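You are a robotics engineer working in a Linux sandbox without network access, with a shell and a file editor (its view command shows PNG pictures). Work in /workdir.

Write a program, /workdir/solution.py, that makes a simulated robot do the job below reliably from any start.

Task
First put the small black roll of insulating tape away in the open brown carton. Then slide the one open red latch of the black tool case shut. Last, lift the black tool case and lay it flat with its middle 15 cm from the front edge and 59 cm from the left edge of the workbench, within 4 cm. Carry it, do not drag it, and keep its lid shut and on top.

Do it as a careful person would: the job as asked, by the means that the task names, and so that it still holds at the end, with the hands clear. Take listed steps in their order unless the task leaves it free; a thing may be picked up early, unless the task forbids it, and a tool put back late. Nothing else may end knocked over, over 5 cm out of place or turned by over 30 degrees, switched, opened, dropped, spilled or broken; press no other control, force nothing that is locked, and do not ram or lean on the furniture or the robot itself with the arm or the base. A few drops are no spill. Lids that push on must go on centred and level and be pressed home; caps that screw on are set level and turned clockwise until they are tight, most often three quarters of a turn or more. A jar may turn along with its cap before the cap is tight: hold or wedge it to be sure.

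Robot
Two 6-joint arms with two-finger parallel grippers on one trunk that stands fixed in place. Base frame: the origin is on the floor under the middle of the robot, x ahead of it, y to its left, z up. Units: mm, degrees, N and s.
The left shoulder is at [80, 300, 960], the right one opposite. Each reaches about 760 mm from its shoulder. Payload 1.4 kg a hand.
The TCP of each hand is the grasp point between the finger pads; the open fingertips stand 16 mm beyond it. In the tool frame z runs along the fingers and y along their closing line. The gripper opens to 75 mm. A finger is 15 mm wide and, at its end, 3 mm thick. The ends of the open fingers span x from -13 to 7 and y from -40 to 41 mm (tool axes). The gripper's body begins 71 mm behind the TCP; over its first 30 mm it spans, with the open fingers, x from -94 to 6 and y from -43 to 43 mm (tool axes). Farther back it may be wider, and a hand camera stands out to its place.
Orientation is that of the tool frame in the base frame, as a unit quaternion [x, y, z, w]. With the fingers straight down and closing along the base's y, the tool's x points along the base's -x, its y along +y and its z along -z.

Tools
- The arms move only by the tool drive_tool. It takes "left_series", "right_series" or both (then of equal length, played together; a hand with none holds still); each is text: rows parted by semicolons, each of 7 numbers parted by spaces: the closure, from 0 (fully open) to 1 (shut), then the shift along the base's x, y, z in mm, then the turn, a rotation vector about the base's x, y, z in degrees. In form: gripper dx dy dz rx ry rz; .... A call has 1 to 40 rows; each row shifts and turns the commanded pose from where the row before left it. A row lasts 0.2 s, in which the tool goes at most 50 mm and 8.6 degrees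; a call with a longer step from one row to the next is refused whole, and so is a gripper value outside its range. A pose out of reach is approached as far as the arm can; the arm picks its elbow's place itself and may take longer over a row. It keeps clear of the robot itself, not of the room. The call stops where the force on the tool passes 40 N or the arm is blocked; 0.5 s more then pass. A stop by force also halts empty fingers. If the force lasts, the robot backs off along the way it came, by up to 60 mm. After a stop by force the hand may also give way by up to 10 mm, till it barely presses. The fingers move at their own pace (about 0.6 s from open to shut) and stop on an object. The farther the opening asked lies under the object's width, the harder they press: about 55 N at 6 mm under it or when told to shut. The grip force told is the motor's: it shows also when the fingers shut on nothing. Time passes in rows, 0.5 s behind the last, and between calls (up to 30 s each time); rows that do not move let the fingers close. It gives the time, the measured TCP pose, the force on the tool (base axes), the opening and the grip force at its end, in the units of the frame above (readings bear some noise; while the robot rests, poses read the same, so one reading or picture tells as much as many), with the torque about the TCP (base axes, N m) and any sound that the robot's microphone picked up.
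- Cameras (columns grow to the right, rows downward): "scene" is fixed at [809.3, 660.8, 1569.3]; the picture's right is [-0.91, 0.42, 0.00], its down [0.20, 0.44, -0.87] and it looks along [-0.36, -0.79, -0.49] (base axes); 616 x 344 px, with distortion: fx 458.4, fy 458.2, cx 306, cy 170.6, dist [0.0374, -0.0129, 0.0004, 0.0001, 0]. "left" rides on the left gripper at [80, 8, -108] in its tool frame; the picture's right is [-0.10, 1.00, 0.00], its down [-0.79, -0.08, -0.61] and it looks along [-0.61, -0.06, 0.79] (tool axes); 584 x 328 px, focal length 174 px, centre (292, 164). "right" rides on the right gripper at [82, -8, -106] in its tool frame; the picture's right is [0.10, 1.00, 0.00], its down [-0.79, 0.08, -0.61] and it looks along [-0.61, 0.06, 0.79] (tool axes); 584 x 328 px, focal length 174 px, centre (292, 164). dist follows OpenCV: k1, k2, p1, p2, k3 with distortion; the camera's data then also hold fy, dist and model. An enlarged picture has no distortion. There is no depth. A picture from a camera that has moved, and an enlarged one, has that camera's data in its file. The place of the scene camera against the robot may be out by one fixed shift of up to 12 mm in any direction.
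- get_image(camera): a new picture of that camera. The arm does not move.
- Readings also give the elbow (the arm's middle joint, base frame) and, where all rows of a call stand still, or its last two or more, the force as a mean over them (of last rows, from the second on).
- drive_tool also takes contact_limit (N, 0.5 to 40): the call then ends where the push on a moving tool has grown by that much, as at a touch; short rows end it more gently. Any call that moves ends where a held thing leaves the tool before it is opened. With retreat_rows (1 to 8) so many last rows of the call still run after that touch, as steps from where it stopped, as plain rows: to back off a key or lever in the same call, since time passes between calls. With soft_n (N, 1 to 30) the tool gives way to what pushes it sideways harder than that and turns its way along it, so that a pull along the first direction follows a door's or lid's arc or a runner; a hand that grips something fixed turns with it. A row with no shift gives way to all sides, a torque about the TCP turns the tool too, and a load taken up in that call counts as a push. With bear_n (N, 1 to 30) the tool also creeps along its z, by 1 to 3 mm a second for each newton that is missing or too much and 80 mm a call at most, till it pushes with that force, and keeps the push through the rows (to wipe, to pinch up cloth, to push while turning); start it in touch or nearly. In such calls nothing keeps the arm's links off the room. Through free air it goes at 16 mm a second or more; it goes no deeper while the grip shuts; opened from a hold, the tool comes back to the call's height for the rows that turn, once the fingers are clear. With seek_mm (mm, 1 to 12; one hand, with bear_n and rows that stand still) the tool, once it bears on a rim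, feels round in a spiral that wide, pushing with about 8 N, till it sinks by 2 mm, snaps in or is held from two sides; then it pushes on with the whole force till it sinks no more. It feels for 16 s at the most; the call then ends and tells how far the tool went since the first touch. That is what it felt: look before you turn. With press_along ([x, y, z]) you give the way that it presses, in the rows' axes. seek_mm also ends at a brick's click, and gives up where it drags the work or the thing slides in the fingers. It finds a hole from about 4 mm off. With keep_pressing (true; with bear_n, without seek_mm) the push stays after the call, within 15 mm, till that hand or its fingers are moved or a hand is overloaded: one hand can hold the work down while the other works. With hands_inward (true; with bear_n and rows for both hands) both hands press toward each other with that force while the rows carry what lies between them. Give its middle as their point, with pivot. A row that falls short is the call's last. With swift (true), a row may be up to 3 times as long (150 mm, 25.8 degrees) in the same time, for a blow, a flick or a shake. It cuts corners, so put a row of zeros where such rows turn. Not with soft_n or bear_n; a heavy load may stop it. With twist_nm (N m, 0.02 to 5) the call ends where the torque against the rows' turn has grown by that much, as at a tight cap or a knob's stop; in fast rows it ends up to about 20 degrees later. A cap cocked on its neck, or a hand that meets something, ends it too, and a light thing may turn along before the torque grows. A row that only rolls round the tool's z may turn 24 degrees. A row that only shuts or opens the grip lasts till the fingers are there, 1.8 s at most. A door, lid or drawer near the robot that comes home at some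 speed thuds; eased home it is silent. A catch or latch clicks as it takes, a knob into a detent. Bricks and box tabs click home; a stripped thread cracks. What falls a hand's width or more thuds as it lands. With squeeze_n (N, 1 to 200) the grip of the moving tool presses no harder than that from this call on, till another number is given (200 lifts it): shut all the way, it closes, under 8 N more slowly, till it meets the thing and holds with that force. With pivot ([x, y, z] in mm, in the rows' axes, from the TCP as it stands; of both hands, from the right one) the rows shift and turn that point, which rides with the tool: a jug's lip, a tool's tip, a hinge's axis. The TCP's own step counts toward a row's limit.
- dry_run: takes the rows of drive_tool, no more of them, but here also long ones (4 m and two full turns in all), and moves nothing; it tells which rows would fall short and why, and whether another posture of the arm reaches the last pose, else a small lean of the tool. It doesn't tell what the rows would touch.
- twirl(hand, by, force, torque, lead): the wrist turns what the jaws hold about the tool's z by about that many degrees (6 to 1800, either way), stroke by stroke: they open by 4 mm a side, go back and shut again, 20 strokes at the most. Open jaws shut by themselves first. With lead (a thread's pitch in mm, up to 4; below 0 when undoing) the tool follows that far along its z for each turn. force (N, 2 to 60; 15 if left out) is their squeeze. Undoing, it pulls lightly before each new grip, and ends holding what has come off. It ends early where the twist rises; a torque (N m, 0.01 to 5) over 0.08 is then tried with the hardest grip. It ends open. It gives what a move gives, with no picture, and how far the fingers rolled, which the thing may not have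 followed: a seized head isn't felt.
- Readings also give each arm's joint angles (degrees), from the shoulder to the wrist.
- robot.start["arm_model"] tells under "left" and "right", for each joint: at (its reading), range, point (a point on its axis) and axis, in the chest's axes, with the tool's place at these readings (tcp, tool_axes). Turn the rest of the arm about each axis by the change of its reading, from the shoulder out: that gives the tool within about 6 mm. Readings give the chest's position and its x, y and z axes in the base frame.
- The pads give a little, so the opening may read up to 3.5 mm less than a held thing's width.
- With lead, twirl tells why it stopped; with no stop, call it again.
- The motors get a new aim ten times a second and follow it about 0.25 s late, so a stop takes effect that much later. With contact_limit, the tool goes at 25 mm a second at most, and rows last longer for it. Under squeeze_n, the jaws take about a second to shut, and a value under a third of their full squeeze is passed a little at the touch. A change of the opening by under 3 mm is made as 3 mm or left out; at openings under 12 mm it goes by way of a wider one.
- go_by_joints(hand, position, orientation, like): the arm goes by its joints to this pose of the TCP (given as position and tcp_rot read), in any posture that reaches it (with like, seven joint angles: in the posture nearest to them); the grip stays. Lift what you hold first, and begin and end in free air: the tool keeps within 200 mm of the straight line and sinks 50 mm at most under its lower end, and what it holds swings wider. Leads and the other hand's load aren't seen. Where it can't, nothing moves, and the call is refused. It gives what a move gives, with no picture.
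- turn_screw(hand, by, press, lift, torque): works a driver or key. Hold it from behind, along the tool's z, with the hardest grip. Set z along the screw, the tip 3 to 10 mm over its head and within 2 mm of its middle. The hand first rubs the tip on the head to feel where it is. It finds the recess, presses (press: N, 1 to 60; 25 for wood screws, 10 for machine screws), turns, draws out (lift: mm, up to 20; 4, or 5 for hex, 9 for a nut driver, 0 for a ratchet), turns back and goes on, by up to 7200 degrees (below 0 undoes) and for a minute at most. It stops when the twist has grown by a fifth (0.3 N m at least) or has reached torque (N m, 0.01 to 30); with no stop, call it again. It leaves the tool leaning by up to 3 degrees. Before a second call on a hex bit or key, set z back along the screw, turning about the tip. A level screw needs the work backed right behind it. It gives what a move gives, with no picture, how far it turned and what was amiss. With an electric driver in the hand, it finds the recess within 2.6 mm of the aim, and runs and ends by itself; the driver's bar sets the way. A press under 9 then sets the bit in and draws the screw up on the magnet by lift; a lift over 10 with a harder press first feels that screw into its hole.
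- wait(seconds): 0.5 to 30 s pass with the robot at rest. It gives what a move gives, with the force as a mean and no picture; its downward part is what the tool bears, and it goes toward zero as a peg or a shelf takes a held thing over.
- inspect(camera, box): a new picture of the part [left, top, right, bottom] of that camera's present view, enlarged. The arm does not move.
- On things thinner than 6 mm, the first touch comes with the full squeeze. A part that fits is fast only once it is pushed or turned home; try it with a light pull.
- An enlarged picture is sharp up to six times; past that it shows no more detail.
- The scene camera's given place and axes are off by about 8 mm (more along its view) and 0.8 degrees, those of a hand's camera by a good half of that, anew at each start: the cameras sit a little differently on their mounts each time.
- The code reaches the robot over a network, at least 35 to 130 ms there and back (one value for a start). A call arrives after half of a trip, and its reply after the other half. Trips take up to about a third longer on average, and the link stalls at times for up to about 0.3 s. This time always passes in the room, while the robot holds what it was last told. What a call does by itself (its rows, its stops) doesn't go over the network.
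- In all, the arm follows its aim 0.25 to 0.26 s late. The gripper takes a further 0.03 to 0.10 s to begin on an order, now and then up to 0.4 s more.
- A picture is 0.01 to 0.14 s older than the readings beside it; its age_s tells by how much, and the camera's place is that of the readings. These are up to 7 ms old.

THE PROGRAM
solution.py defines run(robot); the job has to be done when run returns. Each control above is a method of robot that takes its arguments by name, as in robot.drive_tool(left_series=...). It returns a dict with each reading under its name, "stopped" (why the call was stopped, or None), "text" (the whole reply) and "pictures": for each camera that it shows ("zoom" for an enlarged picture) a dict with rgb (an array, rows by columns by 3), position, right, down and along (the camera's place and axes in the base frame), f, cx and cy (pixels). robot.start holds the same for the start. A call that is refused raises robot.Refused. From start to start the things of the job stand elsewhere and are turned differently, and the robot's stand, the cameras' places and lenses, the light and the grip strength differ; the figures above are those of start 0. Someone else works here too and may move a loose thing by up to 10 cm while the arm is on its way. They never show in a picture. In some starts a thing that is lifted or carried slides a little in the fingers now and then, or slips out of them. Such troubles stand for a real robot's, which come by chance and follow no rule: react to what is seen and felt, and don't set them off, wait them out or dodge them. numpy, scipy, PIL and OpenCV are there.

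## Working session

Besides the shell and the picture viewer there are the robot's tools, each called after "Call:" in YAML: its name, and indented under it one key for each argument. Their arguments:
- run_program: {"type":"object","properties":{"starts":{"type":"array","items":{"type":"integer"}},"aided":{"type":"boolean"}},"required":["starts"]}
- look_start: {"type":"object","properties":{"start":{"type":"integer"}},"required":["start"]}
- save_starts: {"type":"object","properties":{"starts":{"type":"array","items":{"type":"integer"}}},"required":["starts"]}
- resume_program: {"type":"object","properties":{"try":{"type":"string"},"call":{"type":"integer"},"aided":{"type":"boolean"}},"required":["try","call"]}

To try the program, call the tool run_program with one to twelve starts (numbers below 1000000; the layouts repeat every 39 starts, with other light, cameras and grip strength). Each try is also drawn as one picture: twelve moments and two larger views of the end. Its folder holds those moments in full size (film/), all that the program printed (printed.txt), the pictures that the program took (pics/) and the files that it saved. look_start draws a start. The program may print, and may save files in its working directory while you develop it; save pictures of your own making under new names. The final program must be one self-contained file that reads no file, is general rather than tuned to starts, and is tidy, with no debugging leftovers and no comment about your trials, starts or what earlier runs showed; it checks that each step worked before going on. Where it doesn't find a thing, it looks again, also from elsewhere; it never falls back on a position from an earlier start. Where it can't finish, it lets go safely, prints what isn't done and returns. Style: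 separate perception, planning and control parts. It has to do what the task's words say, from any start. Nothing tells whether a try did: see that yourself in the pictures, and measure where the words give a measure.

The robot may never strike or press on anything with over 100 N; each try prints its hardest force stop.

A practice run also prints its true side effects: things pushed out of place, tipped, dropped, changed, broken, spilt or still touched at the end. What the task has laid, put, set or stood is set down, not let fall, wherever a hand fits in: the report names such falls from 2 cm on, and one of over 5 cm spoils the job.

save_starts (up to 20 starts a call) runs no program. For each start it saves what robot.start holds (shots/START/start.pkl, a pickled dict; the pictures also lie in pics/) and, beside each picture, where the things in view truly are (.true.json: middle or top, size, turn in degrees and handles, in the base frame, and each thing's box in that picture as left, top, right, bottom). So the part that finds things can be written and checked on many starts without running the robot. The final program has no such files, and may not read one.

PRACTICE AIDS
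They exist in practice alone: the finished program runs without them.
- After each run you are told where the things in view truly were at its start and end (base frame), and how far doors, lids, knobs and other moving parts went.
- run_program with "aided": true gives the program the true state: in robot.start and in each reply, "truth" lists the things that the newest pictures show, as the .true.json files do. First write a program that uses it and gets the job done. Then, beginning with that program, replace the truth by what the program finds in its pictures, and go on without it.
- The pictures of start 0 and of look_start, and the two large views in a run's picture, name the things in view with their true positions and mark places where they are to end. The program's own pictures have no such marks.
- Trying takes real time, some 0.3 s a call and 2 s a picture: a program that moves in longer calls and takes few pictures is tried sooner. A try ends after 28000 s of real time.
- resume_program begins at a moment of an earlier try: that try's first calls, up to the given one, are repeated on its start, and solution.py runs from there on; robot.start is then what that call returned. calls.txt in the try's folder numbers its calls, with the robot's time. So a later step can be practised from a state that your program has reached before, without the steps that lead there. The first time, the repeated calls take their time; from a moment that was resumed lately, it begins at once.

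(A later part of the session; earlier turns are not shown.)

```bash
cd /workdir; wc -l src/*; cat src/a_head.py src/g_control.py
```

```text
   72 src/a_head.py
  301 src/b_engine.py
  173 src/c_shapes.py
  105 src/d_cameras.py
  329 src/e_plan.py
   72 src/g_control.py
  308 src/h_job.py
 1360 total
"""Put the tape away in the carton, slide the open latch shut and carry the tool case to its place.

Units are mm, degrees, N and s. Places are in the robot's base frame unless a name says otherwise.
The parts are: geometry, perception, planning, control and the job itself.
"""
from dataclasses import dataclass, replace
from itertools import chain, islice, product

import cv2
import numpy as np
from scipy.spatial.transform import Rotation

# ======================================================================================================
# Geometry
# ======================================================================================================
X, Y, Z = np.eye(3)


def vec(*values):
    return np.array(values, float)


def unit(v):
    return v / np.maximum(np.linalg.norm(v, axis=-1, keepdims=True), 1e-9)


def turn(rotvec):
    """The rotation matrix (or matrices) of a rotation vector in degrees."""
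    return Rotation.from_rotvec(np.radians(rotvec)).as_matrix()


def rotvec_of(matrix):
    return np.degrees(Rotation.from_matrix(matrix).as_rotvec())


def wrapped(angle):
    return (angle + 180) % 360 - 180


def bearing(v):
    return np.degrees(np.arctan2(v[1], v[0]))


def heading(angle):
    return vec(np.cos(np.radians(angle)), np.sin(np.radians(angle)), 0)


@dataclass(frozen=True)
class Pose:
    p: np.ndarray
    R: np.ndarray

    def apply(self, points):
        return np.asarray(points, float) @ self.R.T + self.p

    def local(self, points):
        return (np.asarray(points, float) - self.p) @ self.R

    def shifted(self, shift):
        return Pose(self.p + shift, self.R)

    def backed(self, distance):
        """The pose drawn back along its own z."""
        return self.shifted(-distance * self.R[:, 2])

    def __matmul__(self, other):
        return Pose(self.apply(other.p), self.R @ other.R)

    def inverse(self):
        return Pose(-self.p @ self.R, self.R.T)


# ======================================================================================================
# Control
# ======================================================================================================
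FAST, SLOW = 36, 10         # mm a row; a row turns by a fifth as many degrees at the most
MOST_ROWS = 40


class Trouble(Exception):
    """A step did not go as planned."""


class Hand:
    """One arm with its gripper. The soft joints come to rest off the aim, so the aim is kept apart from the pose."""

    def __init__(self, robot, side):
        self.robot, self.side, self.arm = robot, side, Arm(robot.start, side)
        self.reading = robot.start
        self.aim, self.closure, self.clicks = self.pose, 0.0, 0

    def read(self, name):
        return np.array(self.reading[f"{self.side}_{name}"], float)

    @property
    def pose(self):
        return Pose(self.read("position"), Rotation.from_quat(self.read("tcp_rot")).as_matrix())

    @property
    def joints(self):
        return self.read("joint angles")[self.arm.used]

    @property
    def opening(self):
        return float(self.read("gripper_width"))

    def drive(self, aims, speed=FAST, **options):
        """Lead the aim through these poses. Tells whether the arm went all the way."""
        rows = []
        for aim in aims:
            step = np.append(aim.p - self.aim.p, rotvec_of(aim.R @ self.aim.R.T))
            count = int(max(np.linalg.norm(step[:3]), 5 * np.linalg.norm(step[3:])) / speed) + 1
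            rows += [" ".join(f"{value:.3f}" for value in (self.closure, *step / count))] * count
            self.aim = aim
        for first in range(0, len(rows), MOST_ROWS):
            series = {f"{self.side}_series": "; ".join(rows[first:first + MOST_ROWS])}
            self.reading = self.robot.drive_tool(**series, **options)
            self.clicks += "click" in str(self.reading.get("heard"))
            if self.reading["stopped"] or any("out of reach" in key for key in self.reading):
                self.aim = self.pose
                return False
        return True

    def aims_for(self, poses):
        """The aims that lie off these poses as the present aim lies off the present pose."""
        pose = self.pose
        return [Pose(target.p + self.aim.p - pose.p, target.R @ pose.R.T @ self.aim.R) for target in poses]

    def move(self, poses, speed=FAST, tolerance=8.0):
        """Go through the poses, and make up for what the joints leave of the last one."""
        for _ in range(4):
            if not self.drive(self.aims_for(poses), speed) and self.reading["stopped"]:
                return False
            poses = poses[-1:]
            miss = np.append(poses[0].p - self.pose.p, rotvec_of(poses[0].R @ self.pose.R.T))
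            if np.linalg.norm(miss) < tolerance:
                break
        return True

    def set_opening(self, opening, squeeze=200):
        self.closure = float(np.clip(1 - opening / FULL_OPENING, 0, 1))
        self.drive([self.aim] * 4, squeeze_n=squeeze)
```

```bash
cd /workdir; cat src/e_plan.py
```

```text
# ======================================================================================================
# Planning: what the arm reaches, and what it would touch
# ======================================================================================================
BENCH_HEIGHT = 900
JOINT_MARGINS = vec(5, 5, 18, 4, 6, 3)      # kept from the ends of the ranges, shoulder to wrist
JOINT_STIFFNESS = vec(80, 80, 80, 12, 12, 12)       # N m per radian


def pointing(azimuth, tilt, roll=0.0):
    """Fingers leaning forward from straight down toward the azimuth; at roll 0 they close level."""
    return turn(Z * azimuth) @ turn(-Y * tilt) @ np.diag([-1.0, 1, -1]) @ turn(Z * roll)


class Arm:
    def __init__(self, start, side):
        model = start["arm_model"][side]
        chest = Pose(vec(*start["chest position"]), np.array(start["chest axes"], float).T)
        self.used = [i for i, axis in enumerate(model["axis"]) if np.any(axis)]
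        self.rest, ranges, points, axes = (np.array(model[key], float)[self.used]
                                           for key in ("at", "range", "point", "axis"))
        self.low, self.high = ranges[:, 0] + JOINT_MARGINS, ranges[:, 1] - JOINT_MARGINS
        self.points, self.axes = chest.apply(points), unit(axes) @ chest.R.T
        tool_axes = Rotation.from_matrix(np.array(model["tool_axes"], float).T).as_matrix()
        self.tool = chest @ Pose(vec(*model["tcp"]), tool_axes)

    def azimuth_to(self, point):
        return bearing(point - self.points[0])

    def chain(self, joints):
        """The tool's pose, and a point and the axis of each joint."""
        link, points, axes = Pose(np.zeros(3), np.eye(3)), [], []
        for point, axis, R in zip(self.points, self.axes, turn(self.axes * (joints - self.rest)[:, None])):
            points.append(link.apply(point))
            axes.append(link.R @ axis)
            link = link @ Pose(point - R @ point, R)
        return link @ self.tool, np.array(points), np.array(axes)

    def pose(self, joints):
        return self.chain(joints)[0]

    def nearest(self, pose, seed=None):
        """The joints that come nearest to the pose, and what they miss it by."""
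        joints = vec(0, 30, 80, 30, 90, 0) if seed is None else seed
        for _ in range(30):
            tool, points, axes = self.chain(joints)
            error = np.append(pose.p - tool.p, 200 * np.radians(rotvec_of(pose.R @ tool.R.T)))
            slopes = np.hstack([np.cross(axes, tool.p - points), 200 * axes])
            step = np.degrees(np.linalg.solve(slopes @ slopes.T + 20 * np.eye(6), slopes @ error))
            before, joints = joints, np.clip(joints + step / max(1, np.abs(step).max() / 30), self.low, self.high)
            if np.abs(joints - before).max() < 0.02:
                break
        return joints, np.linalg.norm(error)

    def solve(self, pose, seed=None):
        joints, miss = self.nearest(pose, seed)
        return joints if miss < 0.5 else None

    def straining(self, pose, force, at):
        """The aim under which the soft joints stand at the pose and exert the force at a point of the tool frame."""
        joints, _ = self.nearest(pose)
        tool, points, axes = self.chain(joints)
        torques = np.cross(axes, tool.apply(at) - points) @ force / 1000
        return pose @ tool.inverse() @ self.pose(joints + np.degrees(torques / JOINT_STIFFNESS))


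def beads(corners, spacing, radius):
    points = np.vstack([marks_along(None, corners, spacing).points, corners])
    return np.column_stack([points, np.full(len(points), radius)])


def hand_spheres(opening):
    """Spheres (x, y, z, radius) that cover the hand, in the tool frame."""
    spheres = [beads([(-44, 0, -100), (-44, 0, -170)], 20, 32), beads([(-15, -8, -122), (80, -8, -122)], 8, 8),
               [(86, -8, -115, 22)]]
    for side in (1, -1):
        outer, _, slanted = finger_corners(side, opening)
        heel = outer[-1, 1]
        spheres += [beads(outer, 6, 0.5), beads(slanted + Y * side * 2, 6, 1.5),
                    beads([(6, heel, -66), (-40, heel, -66), slanted[-1]], 8, 4),
                    beads([outer[0] - X * 6, (-40, heel, -55)], 8, 2)]
    for x in (0, -28, -58, -87):
        spheres += [beads([(x, -37, z), (x, 37, z)], 8, 7) for z in (-77, -94)]
    return np.vstack(spheres)


def block(pose, low, high):
    """A box that spans from low to high in the frame of the pose."""
    low, high = vec(*low), vec(*high)
    return Pose(pose.apply((low + high) / 2), pose.R), (high - low) / 2


def case_blocks(case):
    blocks = [block(case, (-83, -150, -38), CASE_HALF), block(case, (-141, -60, -12), (-117, 60, 12))]
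    for side in (1, -1):
        middle, way, normal = latch_track(side)
        ear = case @ Pose(middle, np.column_stack([way, normal, np.cross(way, normal)]))
        blocks += [block(ear, (-42, -40, -22), (50, -LATCH_PROUD, 22)), block(ear, (-38, -40, -34), (50, -9, 34))]
    return blocks


def carton_blocks(carton):
    blocks = [block(carton, (*-CARTON_HALF, 0), (*CARTON_HALF, 10))]
    for corner, a, b in carton_panels()[:-1]:
        frame = carton @ Pose(corner, np.column_stack([unit(a), unit(b), unit(np.cross(a, b))]))
        blocks.append(block(frame, (0, 0, -2), (np.linalg.norm(a), np.linalg.norm(b), 2)))
    return blocks


class Room:
    """Boxes that the arm has to keep off."""

    def __init__(self, arm, blocks):
        self.arm = arm
        self.centres, self.axes = (np.array([getattr(pose, part) for pose, _ in blocks]) for part in "pR")
        self.halves = np.array([half for _, half in blocks])

    def gap(self, spheres):
        beyond = np.abs((spheres[None, :, :3] - self.centres[:, None]) @ self.axes) - self.halves[:, None]
        distance = np.linalg.norm(np.maximum(beyond, 0), axis=2) + np.minimum(beyond.max(axis=2), 0)
        return (distance - spheres[:, 3]).min()

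    def hand_gap(self, pose, hand):
        return self.gap(np.column_stack([pose.apply(hand[:, :3]), hand[:, 3]]))

    def arm_gap(self, joints, hand):
        tool, points, axes = self.arm.chain(joints)
        links = [points[4] + 15 * unit(points[4] - points[5]), *np.linspace(points[2], points[3], 7)]
        return min(self.hand_gap(tool, hand), self.gap(np.column_stack([links, np.full(len(links), 42)])))

    def passable(self, path, hand, margin):
        """Whether the path keeps the margin; near its ends it need keep no more than they do."""
        places = np.array([self.arm.pose(joints).p for joints in path])
        needed = np.full(len(path), float(margin))
        for end in (0, -1):
            away = np.linalg.norm(places - places[end], axis=1)
            needed = np.minimum(needed, self.arm_gap(path[end], hand) - 4 + 0.2 * away)
        order = np.argsort(np.abs(np.arange(len(path)) - len(path) / 2))
        return all(self.arm_gap(path[i], hand) >= needed[i] for i in order)

    def route(self, start, goal, hand, margin=40):
        """Joint steps from start to goal: straight if that is free, else by the shortest free detour."""
        def through(*stops):
            legs = [np.linspace(a, b, 2 + int(np.abs((b - a) * vec(1, 1, 1, 0.7, 0.5, 0.4)).max() / 2))[1:]
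                    for a, b in zip(stops, stops[1:])]
            return np.vstack([stops[0], *legs])

        rng = np.random.default_rng(0)
        swerves = rng.standard_normal((400, 6)) * vec(10, 14, 14, 16, 10, 20) * np.linspace(0.3, 2, 400)[:, None]
        detours = np.clip(start + (goal - start) * rng.uniform(0, 1, (400, 1)) + swerves, self.arm.low, self.arm.high)
        for wanted in (margin, margin / 2):
            options = ([start, stop, goal] for stop in detours if self.arm_gap(stop, hand) > wanted)
            for stops in chain([[start, goal]], options):
                if self.passable(path := through(*stops), hand, wanted):
                    return path
        return None



    def reach(self, pose, hand, least_gap):
        """The joints for the pose, if it can be taken with that gap."""
        joints = self.arm.solve(pose)
        return joints if joints is not None and self.arm_gap(joints, hand) >= least_gap else None


def bench_blocks(corner):
    """The bench, and the strip along its back where loose things may lie."""
    frame = Pose(corner, np.eye(3))
    return [block(frame, (0, -1700, -60), (660, 0, 0)), block(frame, (250, -420, 0), (660, 0, 46))]


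def behind_tips(hand):
    return hand[hand[:, 2] < -20]


# ======================================================================================================
# Planning: where to look from, and how to hold and place the tape
# ======================================================================================================
OPEN_HAND = hand_spheres(FULL_OPENING)
WALL_OPENING, RELEASE_OPENING = 30, 23
NEST = vec(-2, -16, 24 + TAPE_HALF_HEIGHT)      # in the carton: the tape's middle when it rests on the spacers
ENTRY_SWINGS = (11, 7.5, 4, 0)                  # the shoulder's lift on the way down into the carton


def look_postures(room, target, distance, hand):
    """Joints from which the hand's camera sees the target clear of the fingers, from several sides."""
    for swing, roll, aside in ((0, 0, 0), (0, 95, -0.45), (30, 0, 0), (0, -95, 0.45), (-30, 0, 0)):
        in_tool = vec(80, 0, -108) + distance * unit(vec(-0.21, aside, 0.98))
        turns = (pointing(room.arm.azimuth_to(target) + swing, tilt, roll) for tilt in range(10, 70, 4))
        postures = (room.reach(Pose(target - R @ in_tool, R), hand, 35) for R in turns)
        yield from islice((joints for joints in postures if joints is not None), 1)


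def outside_grip(azimuth, tilt):
    """The hand round the tape, from the tape's middle."""
    R = pointing(azimuth, tilt)
    return Pose(3 * Z - 8 * R[:, 2], R)


def wall_grip(azimuth, tilt, side):
    """The hand with one finger in the tape's hole, from the tape's middle."""
    R = pointing(azimuth, tilt)
    tips = 16 * heading(azimuth + 90 * side) + (6 * np.sin(np.radians(tilt)) - 3) * Z
    return Pose(tips - 16 * R[:, 2], R)


def grip_in_reach(room, tape, grips, hand):
    """The first of the grips that the arm reaches with some room to spare, or else the one with most room."""
    options = []
    for grip in grips:
        pose = tape.as_read(grip.shifted(tape.p))
        joints = room.arm.solve(pose.shifted(8 * heading(room.arm.azimuth_to(pose.p)) + 8 * Z))
        if joints is not None:
            options.append((room.hand_gap(grip.shifted(tape.p), behind_tips(hand)), grip))
            if options[-1][0] > 10:
                break
    gap, grip = max(options, key=lambda option: option[0], default=(-1, None))
    return grip if gap > 0 else None


def free_spot(room, corner):
    """A place for the tape near the bench's front and the arm, with room round it."""
    spots = [vec(corner[0] + 70, room.arm.points[0, 1] - aside, BENCH_HEIGHT + TAPE_HALF_HEIGHT)
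             for aside in (40, 100, 160, -20, 220, -80)]
    return max(spots, key=lambda spot: min(room.gap(np.array([[*spot[:2], BENCH_HEIGHT + 110, 0]])), 105))


def holding_tape(hand, grip):
    """The hand's spheres with those of the tape that it holds."""
    ring = beads([16 * heading(angle) for angle in range(0, 361, 30)], 20, TAPE_HALF_HEIGHT + 1)
    return np.vstack([hand, np.column_stack([grip.local(ring[:, :3]), ring[:, 3]])])


@dataclass(frozen=True)
class Stowing:
    """A way of putting the tape in: the grip's side, and values for tilt, azimuth, slant (2), shift (2) and rise."""
    side: int
    values: np.ndarray

    @property
    def grip(self):
        return wall_grip(0, self.values[0], self.side)

    def release_pose(self, carton, grip):
        _, azimuth, *slant, dx, dy, rise = self.values
        rise += TAPE_RADIUS * np.sin(np.radians(np.hypot(*slant)))
        return Pose(carton.pose.apply(NEST + vec(dx, dy, rise)), turn(vec(*slant, 0)) @ turn(Z * azimuth)) @ grip

    def entry(self, arm, carton, grip):
        """The joints on the way down to the release, and what they miss it by."""
        joints, miss = arm.nearest(carton.as_read(self.release_pose(carton, grip)))
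        return [joints - vec(0, swing, 0, 0, 0, 0) for swing in ENTRY_SWINGS], miss


def plan_stowing(room, carton, earlier=None, grip=None):
    """The stowing that keeps the hand farthest from the carton, and that gap. A grip that is given is kept."""
    azimuth = room.arm.azimuth_to(carton.p)
    low, high = vec(5, azimuth - 120, -14, -14, -2, -3, 4), vec(42, azimuth + 120, 14, 14, 2, 3, 11)
    hand, true_turn = hand_spheres(RELEASE_OPENING), turn(-carton.lean)

    def gap(stowing):
        postures, miss = stowing.entry(room.arm, carton, grip or stowing.grip)
        poses = [room.arm.pose(joints) for joints in postures[1:]]
        return min(room.hand_gap(Pose(pose.p, true_turn @ pose.R), hand) for pose in poses) - 3 * miss

    def worth(stowing):
        return min(gap(stowing), 15) - 0.2 * np.hypot(*stowing.values[2:4]) - 0.35 * stowing.values[6]

    def improved(stowing, steps):
        best = worth(stowing)
        for size in np.linspace(1, 0.15, steps):
            change = size * rng.standard_normal(7) * vec(0 if grip else 4, 10, 4, 4, 1.5, 2, 2)
            trial = Stowing(stowing.side, np.clip(stowing.values + change, low, high))
            if (value := worth(trial)) > best:
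                best, stowing = value, trial
        return stowing

    rng = np.random.default_rng(0)
    if earlier is None:
        seeds = sorted((Stowing(side, values) for side in (1, -1) for values in rng.uniform(low, high, (60, 7))),
                       key=worth)
        earlier = max((improved(seed, 60) for seed in seeds[-4:]), key=worth)
    stowing = improved(earlier, 100)
    return stowing, gap(stowing)


# ======================================================================================================
# Planning: how to push the latch and carry the case
# ======================================================================================================
SHUT_HAND = hand_spheres(0)
SHUT_TIPS = box_corners((-5.5, -3, 16), (6.2, 3, 16))
THUMB_NEAR = (6, 12, 10)        # along, off and up: where the fingers wait before the latch
CASE_OPENING = 53
CASE_GRIP = Pose(vec(-127, 53, -7), pointing(0, 25, 113))       # where the handle joins the case's left ear
GOAL = vec(150, -590, CASE_HALF[2])                             # from the bench's front left corner


def thumb_pose(side, R, along, off, up=6.0):
    """The shut fingers with their foremost corner at a place before a latch's face, from that face's middle."""
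    _, way, normal = latch_track(side)
    tips = SHUT_TIPS @ R.T
    return Pose(along * way + off * normal + up * Z - tips[np.argmin(tips @ normal)], R)


def thumb_turns(room, case, latch, side):
    """Orientations of the hand, in the case's axes, with room for sliding the latch; the best first."""
    on_case, normal = Room(room.arm, case_blocks(case.pose)), latch_track(side)[2]
    options = []
    for azimuth, tilt, roll in product(range(-70, 71, 10), range(18, 61, 6), range(-110, 111, 10)):
        R = pointing(azimuth * side, tilt, roll)
        poses = [latch.pose @ thumb_pose(side, R, *at) for at in ((6, 0), (-LATCH_TRAVEL, 0), THUMB_NEAR)]
        facing = unit(R @ vec(80, 0, -124)) @ normal
        if facing > 0.1 and on_case.hand_gap(poses[0], SHUT_HAND[SHUT_HAND[:, 2] < 0]) > 3:
            gap = min(room.hand_gap(pose, SHUT_HAND) for pose in poses)
            options.append((min(gap, 20) + 6 * facing - 6 * R[:, 2] @ normal, gap, poses, R))
    return (R for _, gap, poses, R in sorted(options, key=lambda option: -option[0])
            if gap > 0 and all(room.arm.solve(latch.as_read(pose)) is not None for pose in poses))


def case_goal(room, corner, yaw):
    """The case's place, moved a little way from the carton where that is close."""
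    rim = [(-141, 68), (-91, 150), (140, 150)]
    case = np.vstack([beads([(x, y, z) for x, y in rim], 10, 0) for z in (-30, 0, 30, 70)])
    for shift in (0, 6, 12, 18):
        goal = Pose(corner + GOAL - shift * Y, turn(Z * yaw))
        if min(room.hand_gap(goal, case), room.hand_gap(goal @ CASE_GRIP, hand_spheres(CASE_OPENING))) > 22:
            break
    return goal
```

```bash
cd /workdir; cat src/h_job.py; cat dev/hook.py; cat dev/mk.sh
```

```text
# ======================================================================================================
# The job: finding things and getting about
# ======================================================================================================
CLEAR_HEIGHT = 1000
LOOK_AT = {CARTON: (vec(0, 0, 50), 280), CASE: (vec(-70, 0, 20), 320), TAPE: (vec(0, 0, 0), 260)}


class Workplace:
    """The robot and what it has seen. The right hand does the work; the left one looks at the bench's corner."""

    def __init__(self, robot):
        self.hand, self.left = Hand(robot, "right"), Hand(robot, "left")
        self.eye, self.left_eye = HandCamera(robot, self.hand), HandCamera(robot, self.left)
        self.scene = Camera(robot, "scene")
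        self.scene_error = np.zeros(3)
        self.seen = {}
        self.grip = None        # the hand in the frame of the tape, while it holds it

    def survey(self):
        for hand in (self.hand, self.left):
            hand.move([hand.pose.shifted(Z * max(0, CLEAR_HEIGHT - hand.pose.p[2]))])
        self.eye.calibrate()
        self.seen[BENCH_CORNER] = self.find_corner()
        for kind in (CASE, CARTON):
            self.seen[kind] = self.from_afar(kind)
            if self.seen[kind] is None:
                raise Trouble(f"the {kind.name} was not found")
        rough = self.seen[CASE]
        self.scene_error = rough.p - self.locate(CASE).p
        self.seen[CARTON] = self.from_afar(CARTON) or self.seen[CARTON]
        return True

    def find_corner(self):
        for place in ((342, 300, 1046), (320, 260, 1060), (330, 340, 1060)):
            self.left.move([Pose(vec(*place), pointing(0, 20))])
            self.left_eye.calibrate()
            guess = sighting((place[0], place[1] - 100, BENCH_HEIGHT))
            if corner := find(self.left_eye.view(), BENCH_CORNER, [guess], (60, 4, 0.3, 1.5), 6000):
                return corner
        raise Trouble("the workbench's corner was not found")

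    def from_afar(self, kind):
        """Search the scene camera's picture."""
        view, corner = self.scene.view(), self.seen[BENCH_CORNER].p
        if kind is CARTON:
            guesses = [sighting((*place[:2], BENCH_HEIGHT), yaw)
                       for place in brown_patches(view, BENCH_HEIGHT + 50)[:3] for yaw in range(0, 360, 20)]
            found = find(view, kind, guesses, (20, 3, 8, 0.3), 200) if guesses else None
        elif kind is CASE:
            guesses = [sighting(corner + vec(260, -600, CASE_HALF[2]), yaw) for yaw in (-30, 0, 30)]
            rough = find(view, replace(kind, least_match=-1), guesses, (110, 3, 12, 0.3), 5000)
            found = find(self.scene.view_of(kind, rough.p, 30), kind, [rough], (25, 3, 3, 0.3))
        else:
            around = self.seen[TAPE].p + self.scene_error
            guesses = tape_guesses(around, self.seen[CASE])
            found = find(self.scene.view_of(kind, around, 110), replace(kind, least_match=0.4), guesses,
                         (90, 3, 0, 0.3), 15000)
        return found and sighting(found.p - self.scene_error, found.yaw)

    def look(self, kind, spread, guesses=None):
        """Find the thing with the hand's camera, from where the hand is."""
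        guesses = guesses or [self.seen[kind]]
        self.view = self.eye.view_of(kind, guesses[0].p, spread[0])
        found = find(self.view, kind, guesses, spread, 3000 if spread[0] < 40 else 12000)
        if found:
            self.seen[kind] = found
        return found

    def locate(self, kind, first_side=0):
        """Go and look at the thing; where it is not found, search for it and look from another side."""
        offset, distance = LOOK_AT[kind]
        for side in range(first_side, first_side + 4):
            postures = list(look_postures(self.room(), self.seen[kind].p + offset, distance, self.spheres()))
            if postures:
                self.travel(postures[side % len(postures)])
                last = self.seen[kind]
                if kind is TAPE:
                    found = self.look(kind, (60, 5, 0, 1.5), tape_guesses(last.p, self.seen[CASE], last.lean))
                else:
                    found = self.look(kind, (22, 6, 3, 2.5), [sighting(last.p, last.yaw)])
                if found:
                    return found
            self.seen[kind] = self.from_afar(kind) or self.seen[kind]
        raise Trouble(f"the {kind.name} was not found")

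    def room(self, with_case=True):
        blocks = bench_blocks(self.seen[BENCH_CORNER].p) + carton_blocks(self.seen[CARTON].pose)
        return Room(self.hand.arm, blocks + (case_blocks(self.seen[CASE].pose) if with_case else []))

    def spheres(self):
        hand = hand_spheres(self.hand.opening)
        return holding_tape(hand, self.grip) if self.grip else hand

    def travel(self, joints):
        path = self.room().route(self.hand.joints, joints, self.spheres())
        if path is None:
            raise Trouble("the arm found no free way")
        self.move([self.hand.arm.pose(step) for step in path[1:]])

    def travel_to(self, pose):
        self.travel(self.hand.arm.nearest(pose)[0])

    def move(self, poses, speed=FAST, tolerance=8.0):
        if not self.hand.move(poses, speed, tolerance):
            raise Trouble(f"the arm was stopped ({self.hand.reading['stopped']})")

    def home_in(self, kind, pose_at, distances, spread):
        """Come at the thing along the fingers, looking again at each distance. pose_at gives the hand's pose there."""
        def goal(distance):
            return self.seen[kind].as_read(pose_at(self.seen[kind]).backed(distance))

        self.travel_to(goal(distances[0]))
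        for distance in distances:
            self.move([goal(distance)], tolerance=4)
            before = self.seen[kind]
            if not self.look(kind, spread) or np.linalg.norm(self.seen[kind].p - before.p) > 30:
                raise Trouble(f"the {kind.name} is not where it was")
            spread = (4, 4, min(spread[2], 1), 1)
        self.move([goal(0)], SLOW, 1.5)


# ======================================================================================================
# The job: the tape
# ======================================================================================================
TAPE_SQUEEZE = 25
STEEPEST_SETTING_TILT = 46      # with more, the hand's camera would meet the bench


def stow_tape(place):
    """One try at the step. As with the other steps, it is done when a try finds nothing left to do."""
    carton = place.locate(CARTON, 1)
    if tape_lies_in(place.view, carton):
        return True
    stowing, _ = plan_stowing(place.room(), carton)
    place.seen.setdefault(TAPE, sighting(place.seen[CASE].p + CASE_HALF[2] * Z))
    place.locate(TAPE)
    if not take_by_wall(place, stowing):
        take_from_outside(place)
        set_down_near(place)
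        place.locate(TAPE)
        if not take_by_wall(place, stowing):
            raise Trouble("the tape cannot be taken by its wall")
    lower_into_carton(place, stowing)
    return False


def take(place, grips, opening, widths, distances):
    """Take the tape with the first grip that is in reach. Tells whether there was one."""
    hand, tape = place.hand, place.seen[TAPE]
    grip = grip_in_reach(place.room(), tape, grips, hand_spheres(opening))
    if grip is None:
        return False
    hand.set_opening(opening)
    place.home_in(TAPE, lambda seen: grip.shifted(seen.p), distances, (10, 7, 0, 1.5))
    hand.set_opening(0, TAPE_SQUEEZE)
    place.move([hand.pose.backed(15).shifted(20 * Z)], SLOW)
    place.grip, place.widths = Pose(np.zeros(3), turn(-Z * bearing(grip.R[:, 1]) + 90 * Z)) @ grip, widths
    check_hold(place)
    return True


def check_hold(place):
    if not place.widths[0] < place.hand.opening < place.widths[1]:
        place.grip = None
        place.seen[TAPE] = sighting(place.hand.pose.p)
        raise Trouble("the tape is not in the fingers")


def take_from_outside(place):
    azimuth = place.hand.arm.azimuth_to(place.seen[TAPE].p)
    grips = (outside_grip(azimuth + swing, tilt) for tilt in range(24, 70, 2) for swing in (0, 15, -15))
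    if not take(place, grips, FULL_OPENING, (38, 53), (75, 35)):
        raise Trouble("the tape is out of reach")


def take_by_wall(place, stowing):
    azimuth = place.hand.arm.azimuth_to(place.seen[TAPE].p)
    grips = (wall_grip(azimuth + swing, stowing.values[0], stowing.side) for swing in (0, 25, -25, 50, -50))
    return take(place, grips, WALL_OPENING, (7, 19), (60, 26))


def set_down_near(place):
    """Set the tape down near the bench's front, where the hand can stand upright over it."""
    hand, room = place.hand, place.room()
    tilt = np.degrees(np.arccos(-place.grip.R[2, 2]))
    slant = turn(Y * max(0, tilt - STEEPEST_SETTING_TILT))
    spot = free_spot(room, place.seen[BENCH_CORNER].p)
    pose = Pose(spot, turn(Z * hand.arm.azimuth_to(spot)) @ slant) @ place.grip
    place.travel_to(pose.shifted(35 * Z))
    check_hold(place)
    place.move([pose.shifted(-7 * Z)], SLOW)
    hand.set_opening(hand.opening + 22)
    place.grip, place.seen[TAPE] = None, sighting(spot)
    place.move([hand.pose.backed(25).shifted(35 * Z)])


def lower_into_carton(place, stowing):
    hand, grip = place.hand, stowing.grip
    way, _ = stowing.entry(hand.arm, place.seen[CARTON], grip)
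    place.travel(way[0])
    for stage, spread in ((1, (12, 7, 3, 2.5)), (2, (4, 4, 1, 1.5)), (3, (3, 3, 1, 1))):
        check_hold(place)
        if not place.look(CARTON, spread):
            raise Trouble("the carton is not where it was")
        stowing, gap = plan_stowing(place.room(), place.seen[CARTON], stowing, grip)
        if gap < 0:
            raise Trouble("there is no room for the hand in the carton")
        way, _ = stowing.entry(hand.arm, place.seen[CARTON], grip)
        place.move([hand.arm.pose(way[stage])], SLOW, 2)
    hand.set_opening(RELEASE_OPENING)
    place.grip, place.seen[TAPE] = None, sighting(hand.pose.p)
    place.move([hand.arm.pose(joints) for joints in way[-2::-1]], SLOW)


# ======================================================================================================
# The job: the latch
# ======================================================================================================
THUMB_PRESS, THUMB_DRAG = 4.5, 3.5      # N, into the latch's face and along it


def shut_latch(place):
    case = place.locate(CASE)
    found = {side: latch_slide(place.eye, case, side) for side in (1, -1)}
    print({side: f and round(f[0], 1) for side, f in found.items()})
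    if not all(found.values()):
        raise Trouble("a latch was not seen")
    side = max(found, key=lambda side: found[side][0])
    slide, place.seen[LATCHES[side]] = found[side]
    if slide < (8 if place.latch_clicked else 3):
        return True
    push_latch(place, side, slide)
    return False


def push_latch(place, side, slide):
    hand, kind = place.hand, LATCHES[side]
    R = next(thumb_turns(place.room(False), place.seen[CASE], place.seen[kind], side), None)
    if R is None:
        raise Trouble("there is no room for the hand at the latch")

    def thumb(*at):
        return place.seen[kind].as_read(place.seen[kind].pose @ thumb_pose(side, R, *at))

    hand.set_opening(0, 20)
    place.travel_to(thumb(6, 25, 45))
    for at, spread in ((THUMB_NEAR, (9, 7, 0.5, 1.5)), ((6, 0), (3, 3, 0.5, 0.7))):
        if not place.look(kind, spread):
            raise Trouble("the latch is not where it was")
        place.move([thumb(*at)], SLOW, 2.5)
    _, way, normal = (place.seen[kind].pose.R @ part for part in latch_track(side))
    press, clicks, start = -THUMB_PRESS * normal, hand.clicks, hand.aim
    stroke = [(-3 * normal, press), (-3 * normal - (slide + 8) * way, press - THUMB_DRAG * way)]
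    hand.drive([hand.arm.straining(start.shifted(shift), force, 16 * Z) for shift, force in stroke], 5)
    place.latch_clicked = hand.clicks > clicks
    hand.drive([start.shifted(hand.pose.p - start.p + 8 * normal)])
    place.move([thumb(-10, 25, 45)])


# ======================================================================================================
# The job: the case
# ======================================================================================================
CASE_WEIGHT = 9.3
CARRY_HEIGHT = 62


def carry_case(place):
    hand = place.hand
    case = place.locate(CASE, 1)
    corner = place.seen[BENCH_CORNER].p
    goal = case_goal(place.room(False), corner, 0)
    print('miss', case.p - goal.p, case.yaw)
    if np.linalg.norm((case.p - goal.p)[:2]) < 18:
        return True
    hand.set_opening(CASE_OPENING)
    place.home_in(CASE, lambda seen: seen.pose @ CASE_GRIP, (95, 45), (10, 7, 2, 2))
    rep(place, 'in')
    hand.set_opening(0)
    rep(place, 'shut')
    start, case = hand.pose, place.seen[CASE]
    middle = start.local(case.p)
    shift = (goal.p - case.p) * vec(1, 1, 0)

    def bearing_at(share, height, load=1.0):
        return hand.arm.straining(start.shifted(share * shift + height * Z), load * CASE_WEIGHT * Z, middle)

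    hand.drive([bearing_at(0, 0), bearing_at(0, CARRY_HEIGHT)], 25)
    rep(place, 'up')
    for shares in ((1, 2, 3), (4, 5, 6)):
        hand.drive([bearing_at(share / 6, CARRY_HEIGHT) for share in shares], 18)
        rep(place, 'on')
    hand.drive([bearing_at(1, 0), bearing_at(1, 0, 0)], 15)
    rep(place, 'down')
    hand.set_opening(CASE_OPENING - 4)
    place.seen[CASE] = sighting(goal.p, case.yaw)
    place.move([hand.pose.backed(70)], 2 * SLOW)
    return False


def run(robot):
    place = Workplace(robot)
    place.latch_clicked = False
    for step in (Workplace.survey, stow_tape, shut_latch, carry_case):
        if step.__name__ in SKIP:
            continue
        for _ in range(2):
            if step(place):
                print(step.__name__, 'done')
                break


# ---------------- development hook ----------------
import pickle
np.set_printoptions(suppress=True, precision=1, linewidth=200)
SKIP = SKIP_; LOG = []; TRUTH = {}; STATE = {'calls': 0, 'verbose': VERBOSE}
class Spy:
    def __init__(s, robot): s._r = robot; s.start = robot.start; s.Refused = robot.Refused; s._t(robot.start)
    def _t(s, r):
        for t in r.get('truth', []): TRUTH[t['name']] = t
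    def __getattr__(s, n):
        f = getattr(s._r, n)
        def g(**k):
            r = f(**k); STATE['calls'] += 1; s._t(r)
            pics = {c: dict(p, rgb=cv2.imencode('.png', np.asarray(p['rgb']))[1]) for c, p in r.get('pictures', {}).items()}
            LOG.append(('call', STATE['calls'], n, k, dict(r, pictures=pics)))
            if r.get('stopped') or any('reach' in a for a in r):
                print(' #%d' % STATE['calls'], (r.get('stopped') or 'out of reach')[:70], r.get('right_ft_force'))
            for a, b in r.items():
                if 'sound' in a or 'hear' in a or 'micro' in a: print(' #%d' % STATE['calls'], a, str(b)[:60])
            return r
        return g
NAMES = {'latch': ('left case latch', 0), 'tool case': ('tool case', 19), 'carton': ('small carton', -34), 'tape': ('insulating tape roll', 0)}
_find = find
def find(view, kind, guesses, spread, tries=3000):
    f = _find(view, replace(kind, least_match=-9), guesses, spread, tries)
    t = TRUTH.get(NAMES.get(kind.name, ('', 0))[0])
    if kind.name.startswith('work'): c = TRUTH.get('tool case'); t = c and dict(centre=[c['centre'][0] - 313, c['centre'][1] + 585, 900])
    fields, view.fields = view.fields, {}
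    light, rgb, clear = view.light, view.rgb, view.clear
    v = dict(camera=(view.camera.p, view.camera.R), focal=view.focal, centre=view.centre, radial=view.radial, pivot=view.pivot, rgb=rgb.astype(np.uint8), clear=clear > 0)
    view.fields = fields
    LOG.append(('fit', STATE['calls'], kind.name, v, [g.values for g in guesses], spread, f.values, f.match, t))
    if STATE['verbose']:
        e = f.p - (vec(*t['centre']) + Z * NAMES.get(kind.name, (0, 0))[1]) if t else f.p
        print(' #%d' % STATE['calls'], kind.name[:6], 'm%.2f' % f.match, np.round(e).astype(int).tolist(), 'y%.0f' % f.yaw, np.round(f.lean, 1).tolist())
    return f if f.match >= kind.least_match else None
def snap(place, name='insulating tape roll', r=70):
    h = place.hand
    place.scene.picture(h.pose.p + place.scene_error + box_corners(-vec(r, r, r / 2), vec(r, r, r / 2))); place.eye.picture()
    t = TRUTH.get(name, {})
    print(' #%d snap' % STATE['calls'], np.round(h.pose.p).astype(int).tolist(), 'w', h.opening, 'F', np.round(h.read('ft_force')).astype(int).tolist(), t.get('centre'), t.get('tilt', t.get('now')), (TRUTH['tool case']['centre'], TRUTH['tool case']['yaw']) if 'latch' in name else '')
def rep(place, tag):
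    h = place.hand; v = STATE['verbose']; STATE['verbose'] = 0
    c = h.pose.p + vec(127, -53, 7) + place.scene_error
    view = place.scene.view_of(CASE, c, 20); view.pivot = c
    f = find(view, replace(CASE, least_match=-9), [sighting(c)], (15, 12, 0, 6), 6000)
    t = TRUTH['tool case']; g = TRUTH.get('left case latch', {}).get('centre', [0] * 3)[2], TRUTH.get('right case latch', {}).get('centre', [0] * 3)[2], TRUTH['tool case lid']['pivot'][2], t['handles'][0][2]
    print(' #%d' % STATE['calls'], tag, np.round(h.pose.p - vec(*t['handles'][0])).astype(int).tolist(), 'w%.1f' % h.opening, np.int_(t['centre']).tolist(), 'y%d t%d' % (t['yaw'] + 90, t['tilt']), 'LRBF', np.int_(g) - 938, 'seen m%.2f' % f.match, np.round(f.lean).astype(int).tolist())
    STATE['verbose'] = v
_run = run
def run(robot):
    try:
        _run(Spy(robot))
    finally:
        pickle.dump(LOG, open('log.pkl', 'wb'))
#!/bin/bash
# mk.sh [0|1 verbose | final] [extra file]
cd /workdir
if [ "$1" = final ]; then cat src/[a-z]_*.py > solution.py; else (cat src/[a-z]_*.py $2; echo; echo "VERBOSE=${1:-1}; SKIP_=\"$SKIP\""; cat dev/hook.py) > solution.py; fi
python3 -m py_compile solution.py && wc -l solution.py
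```

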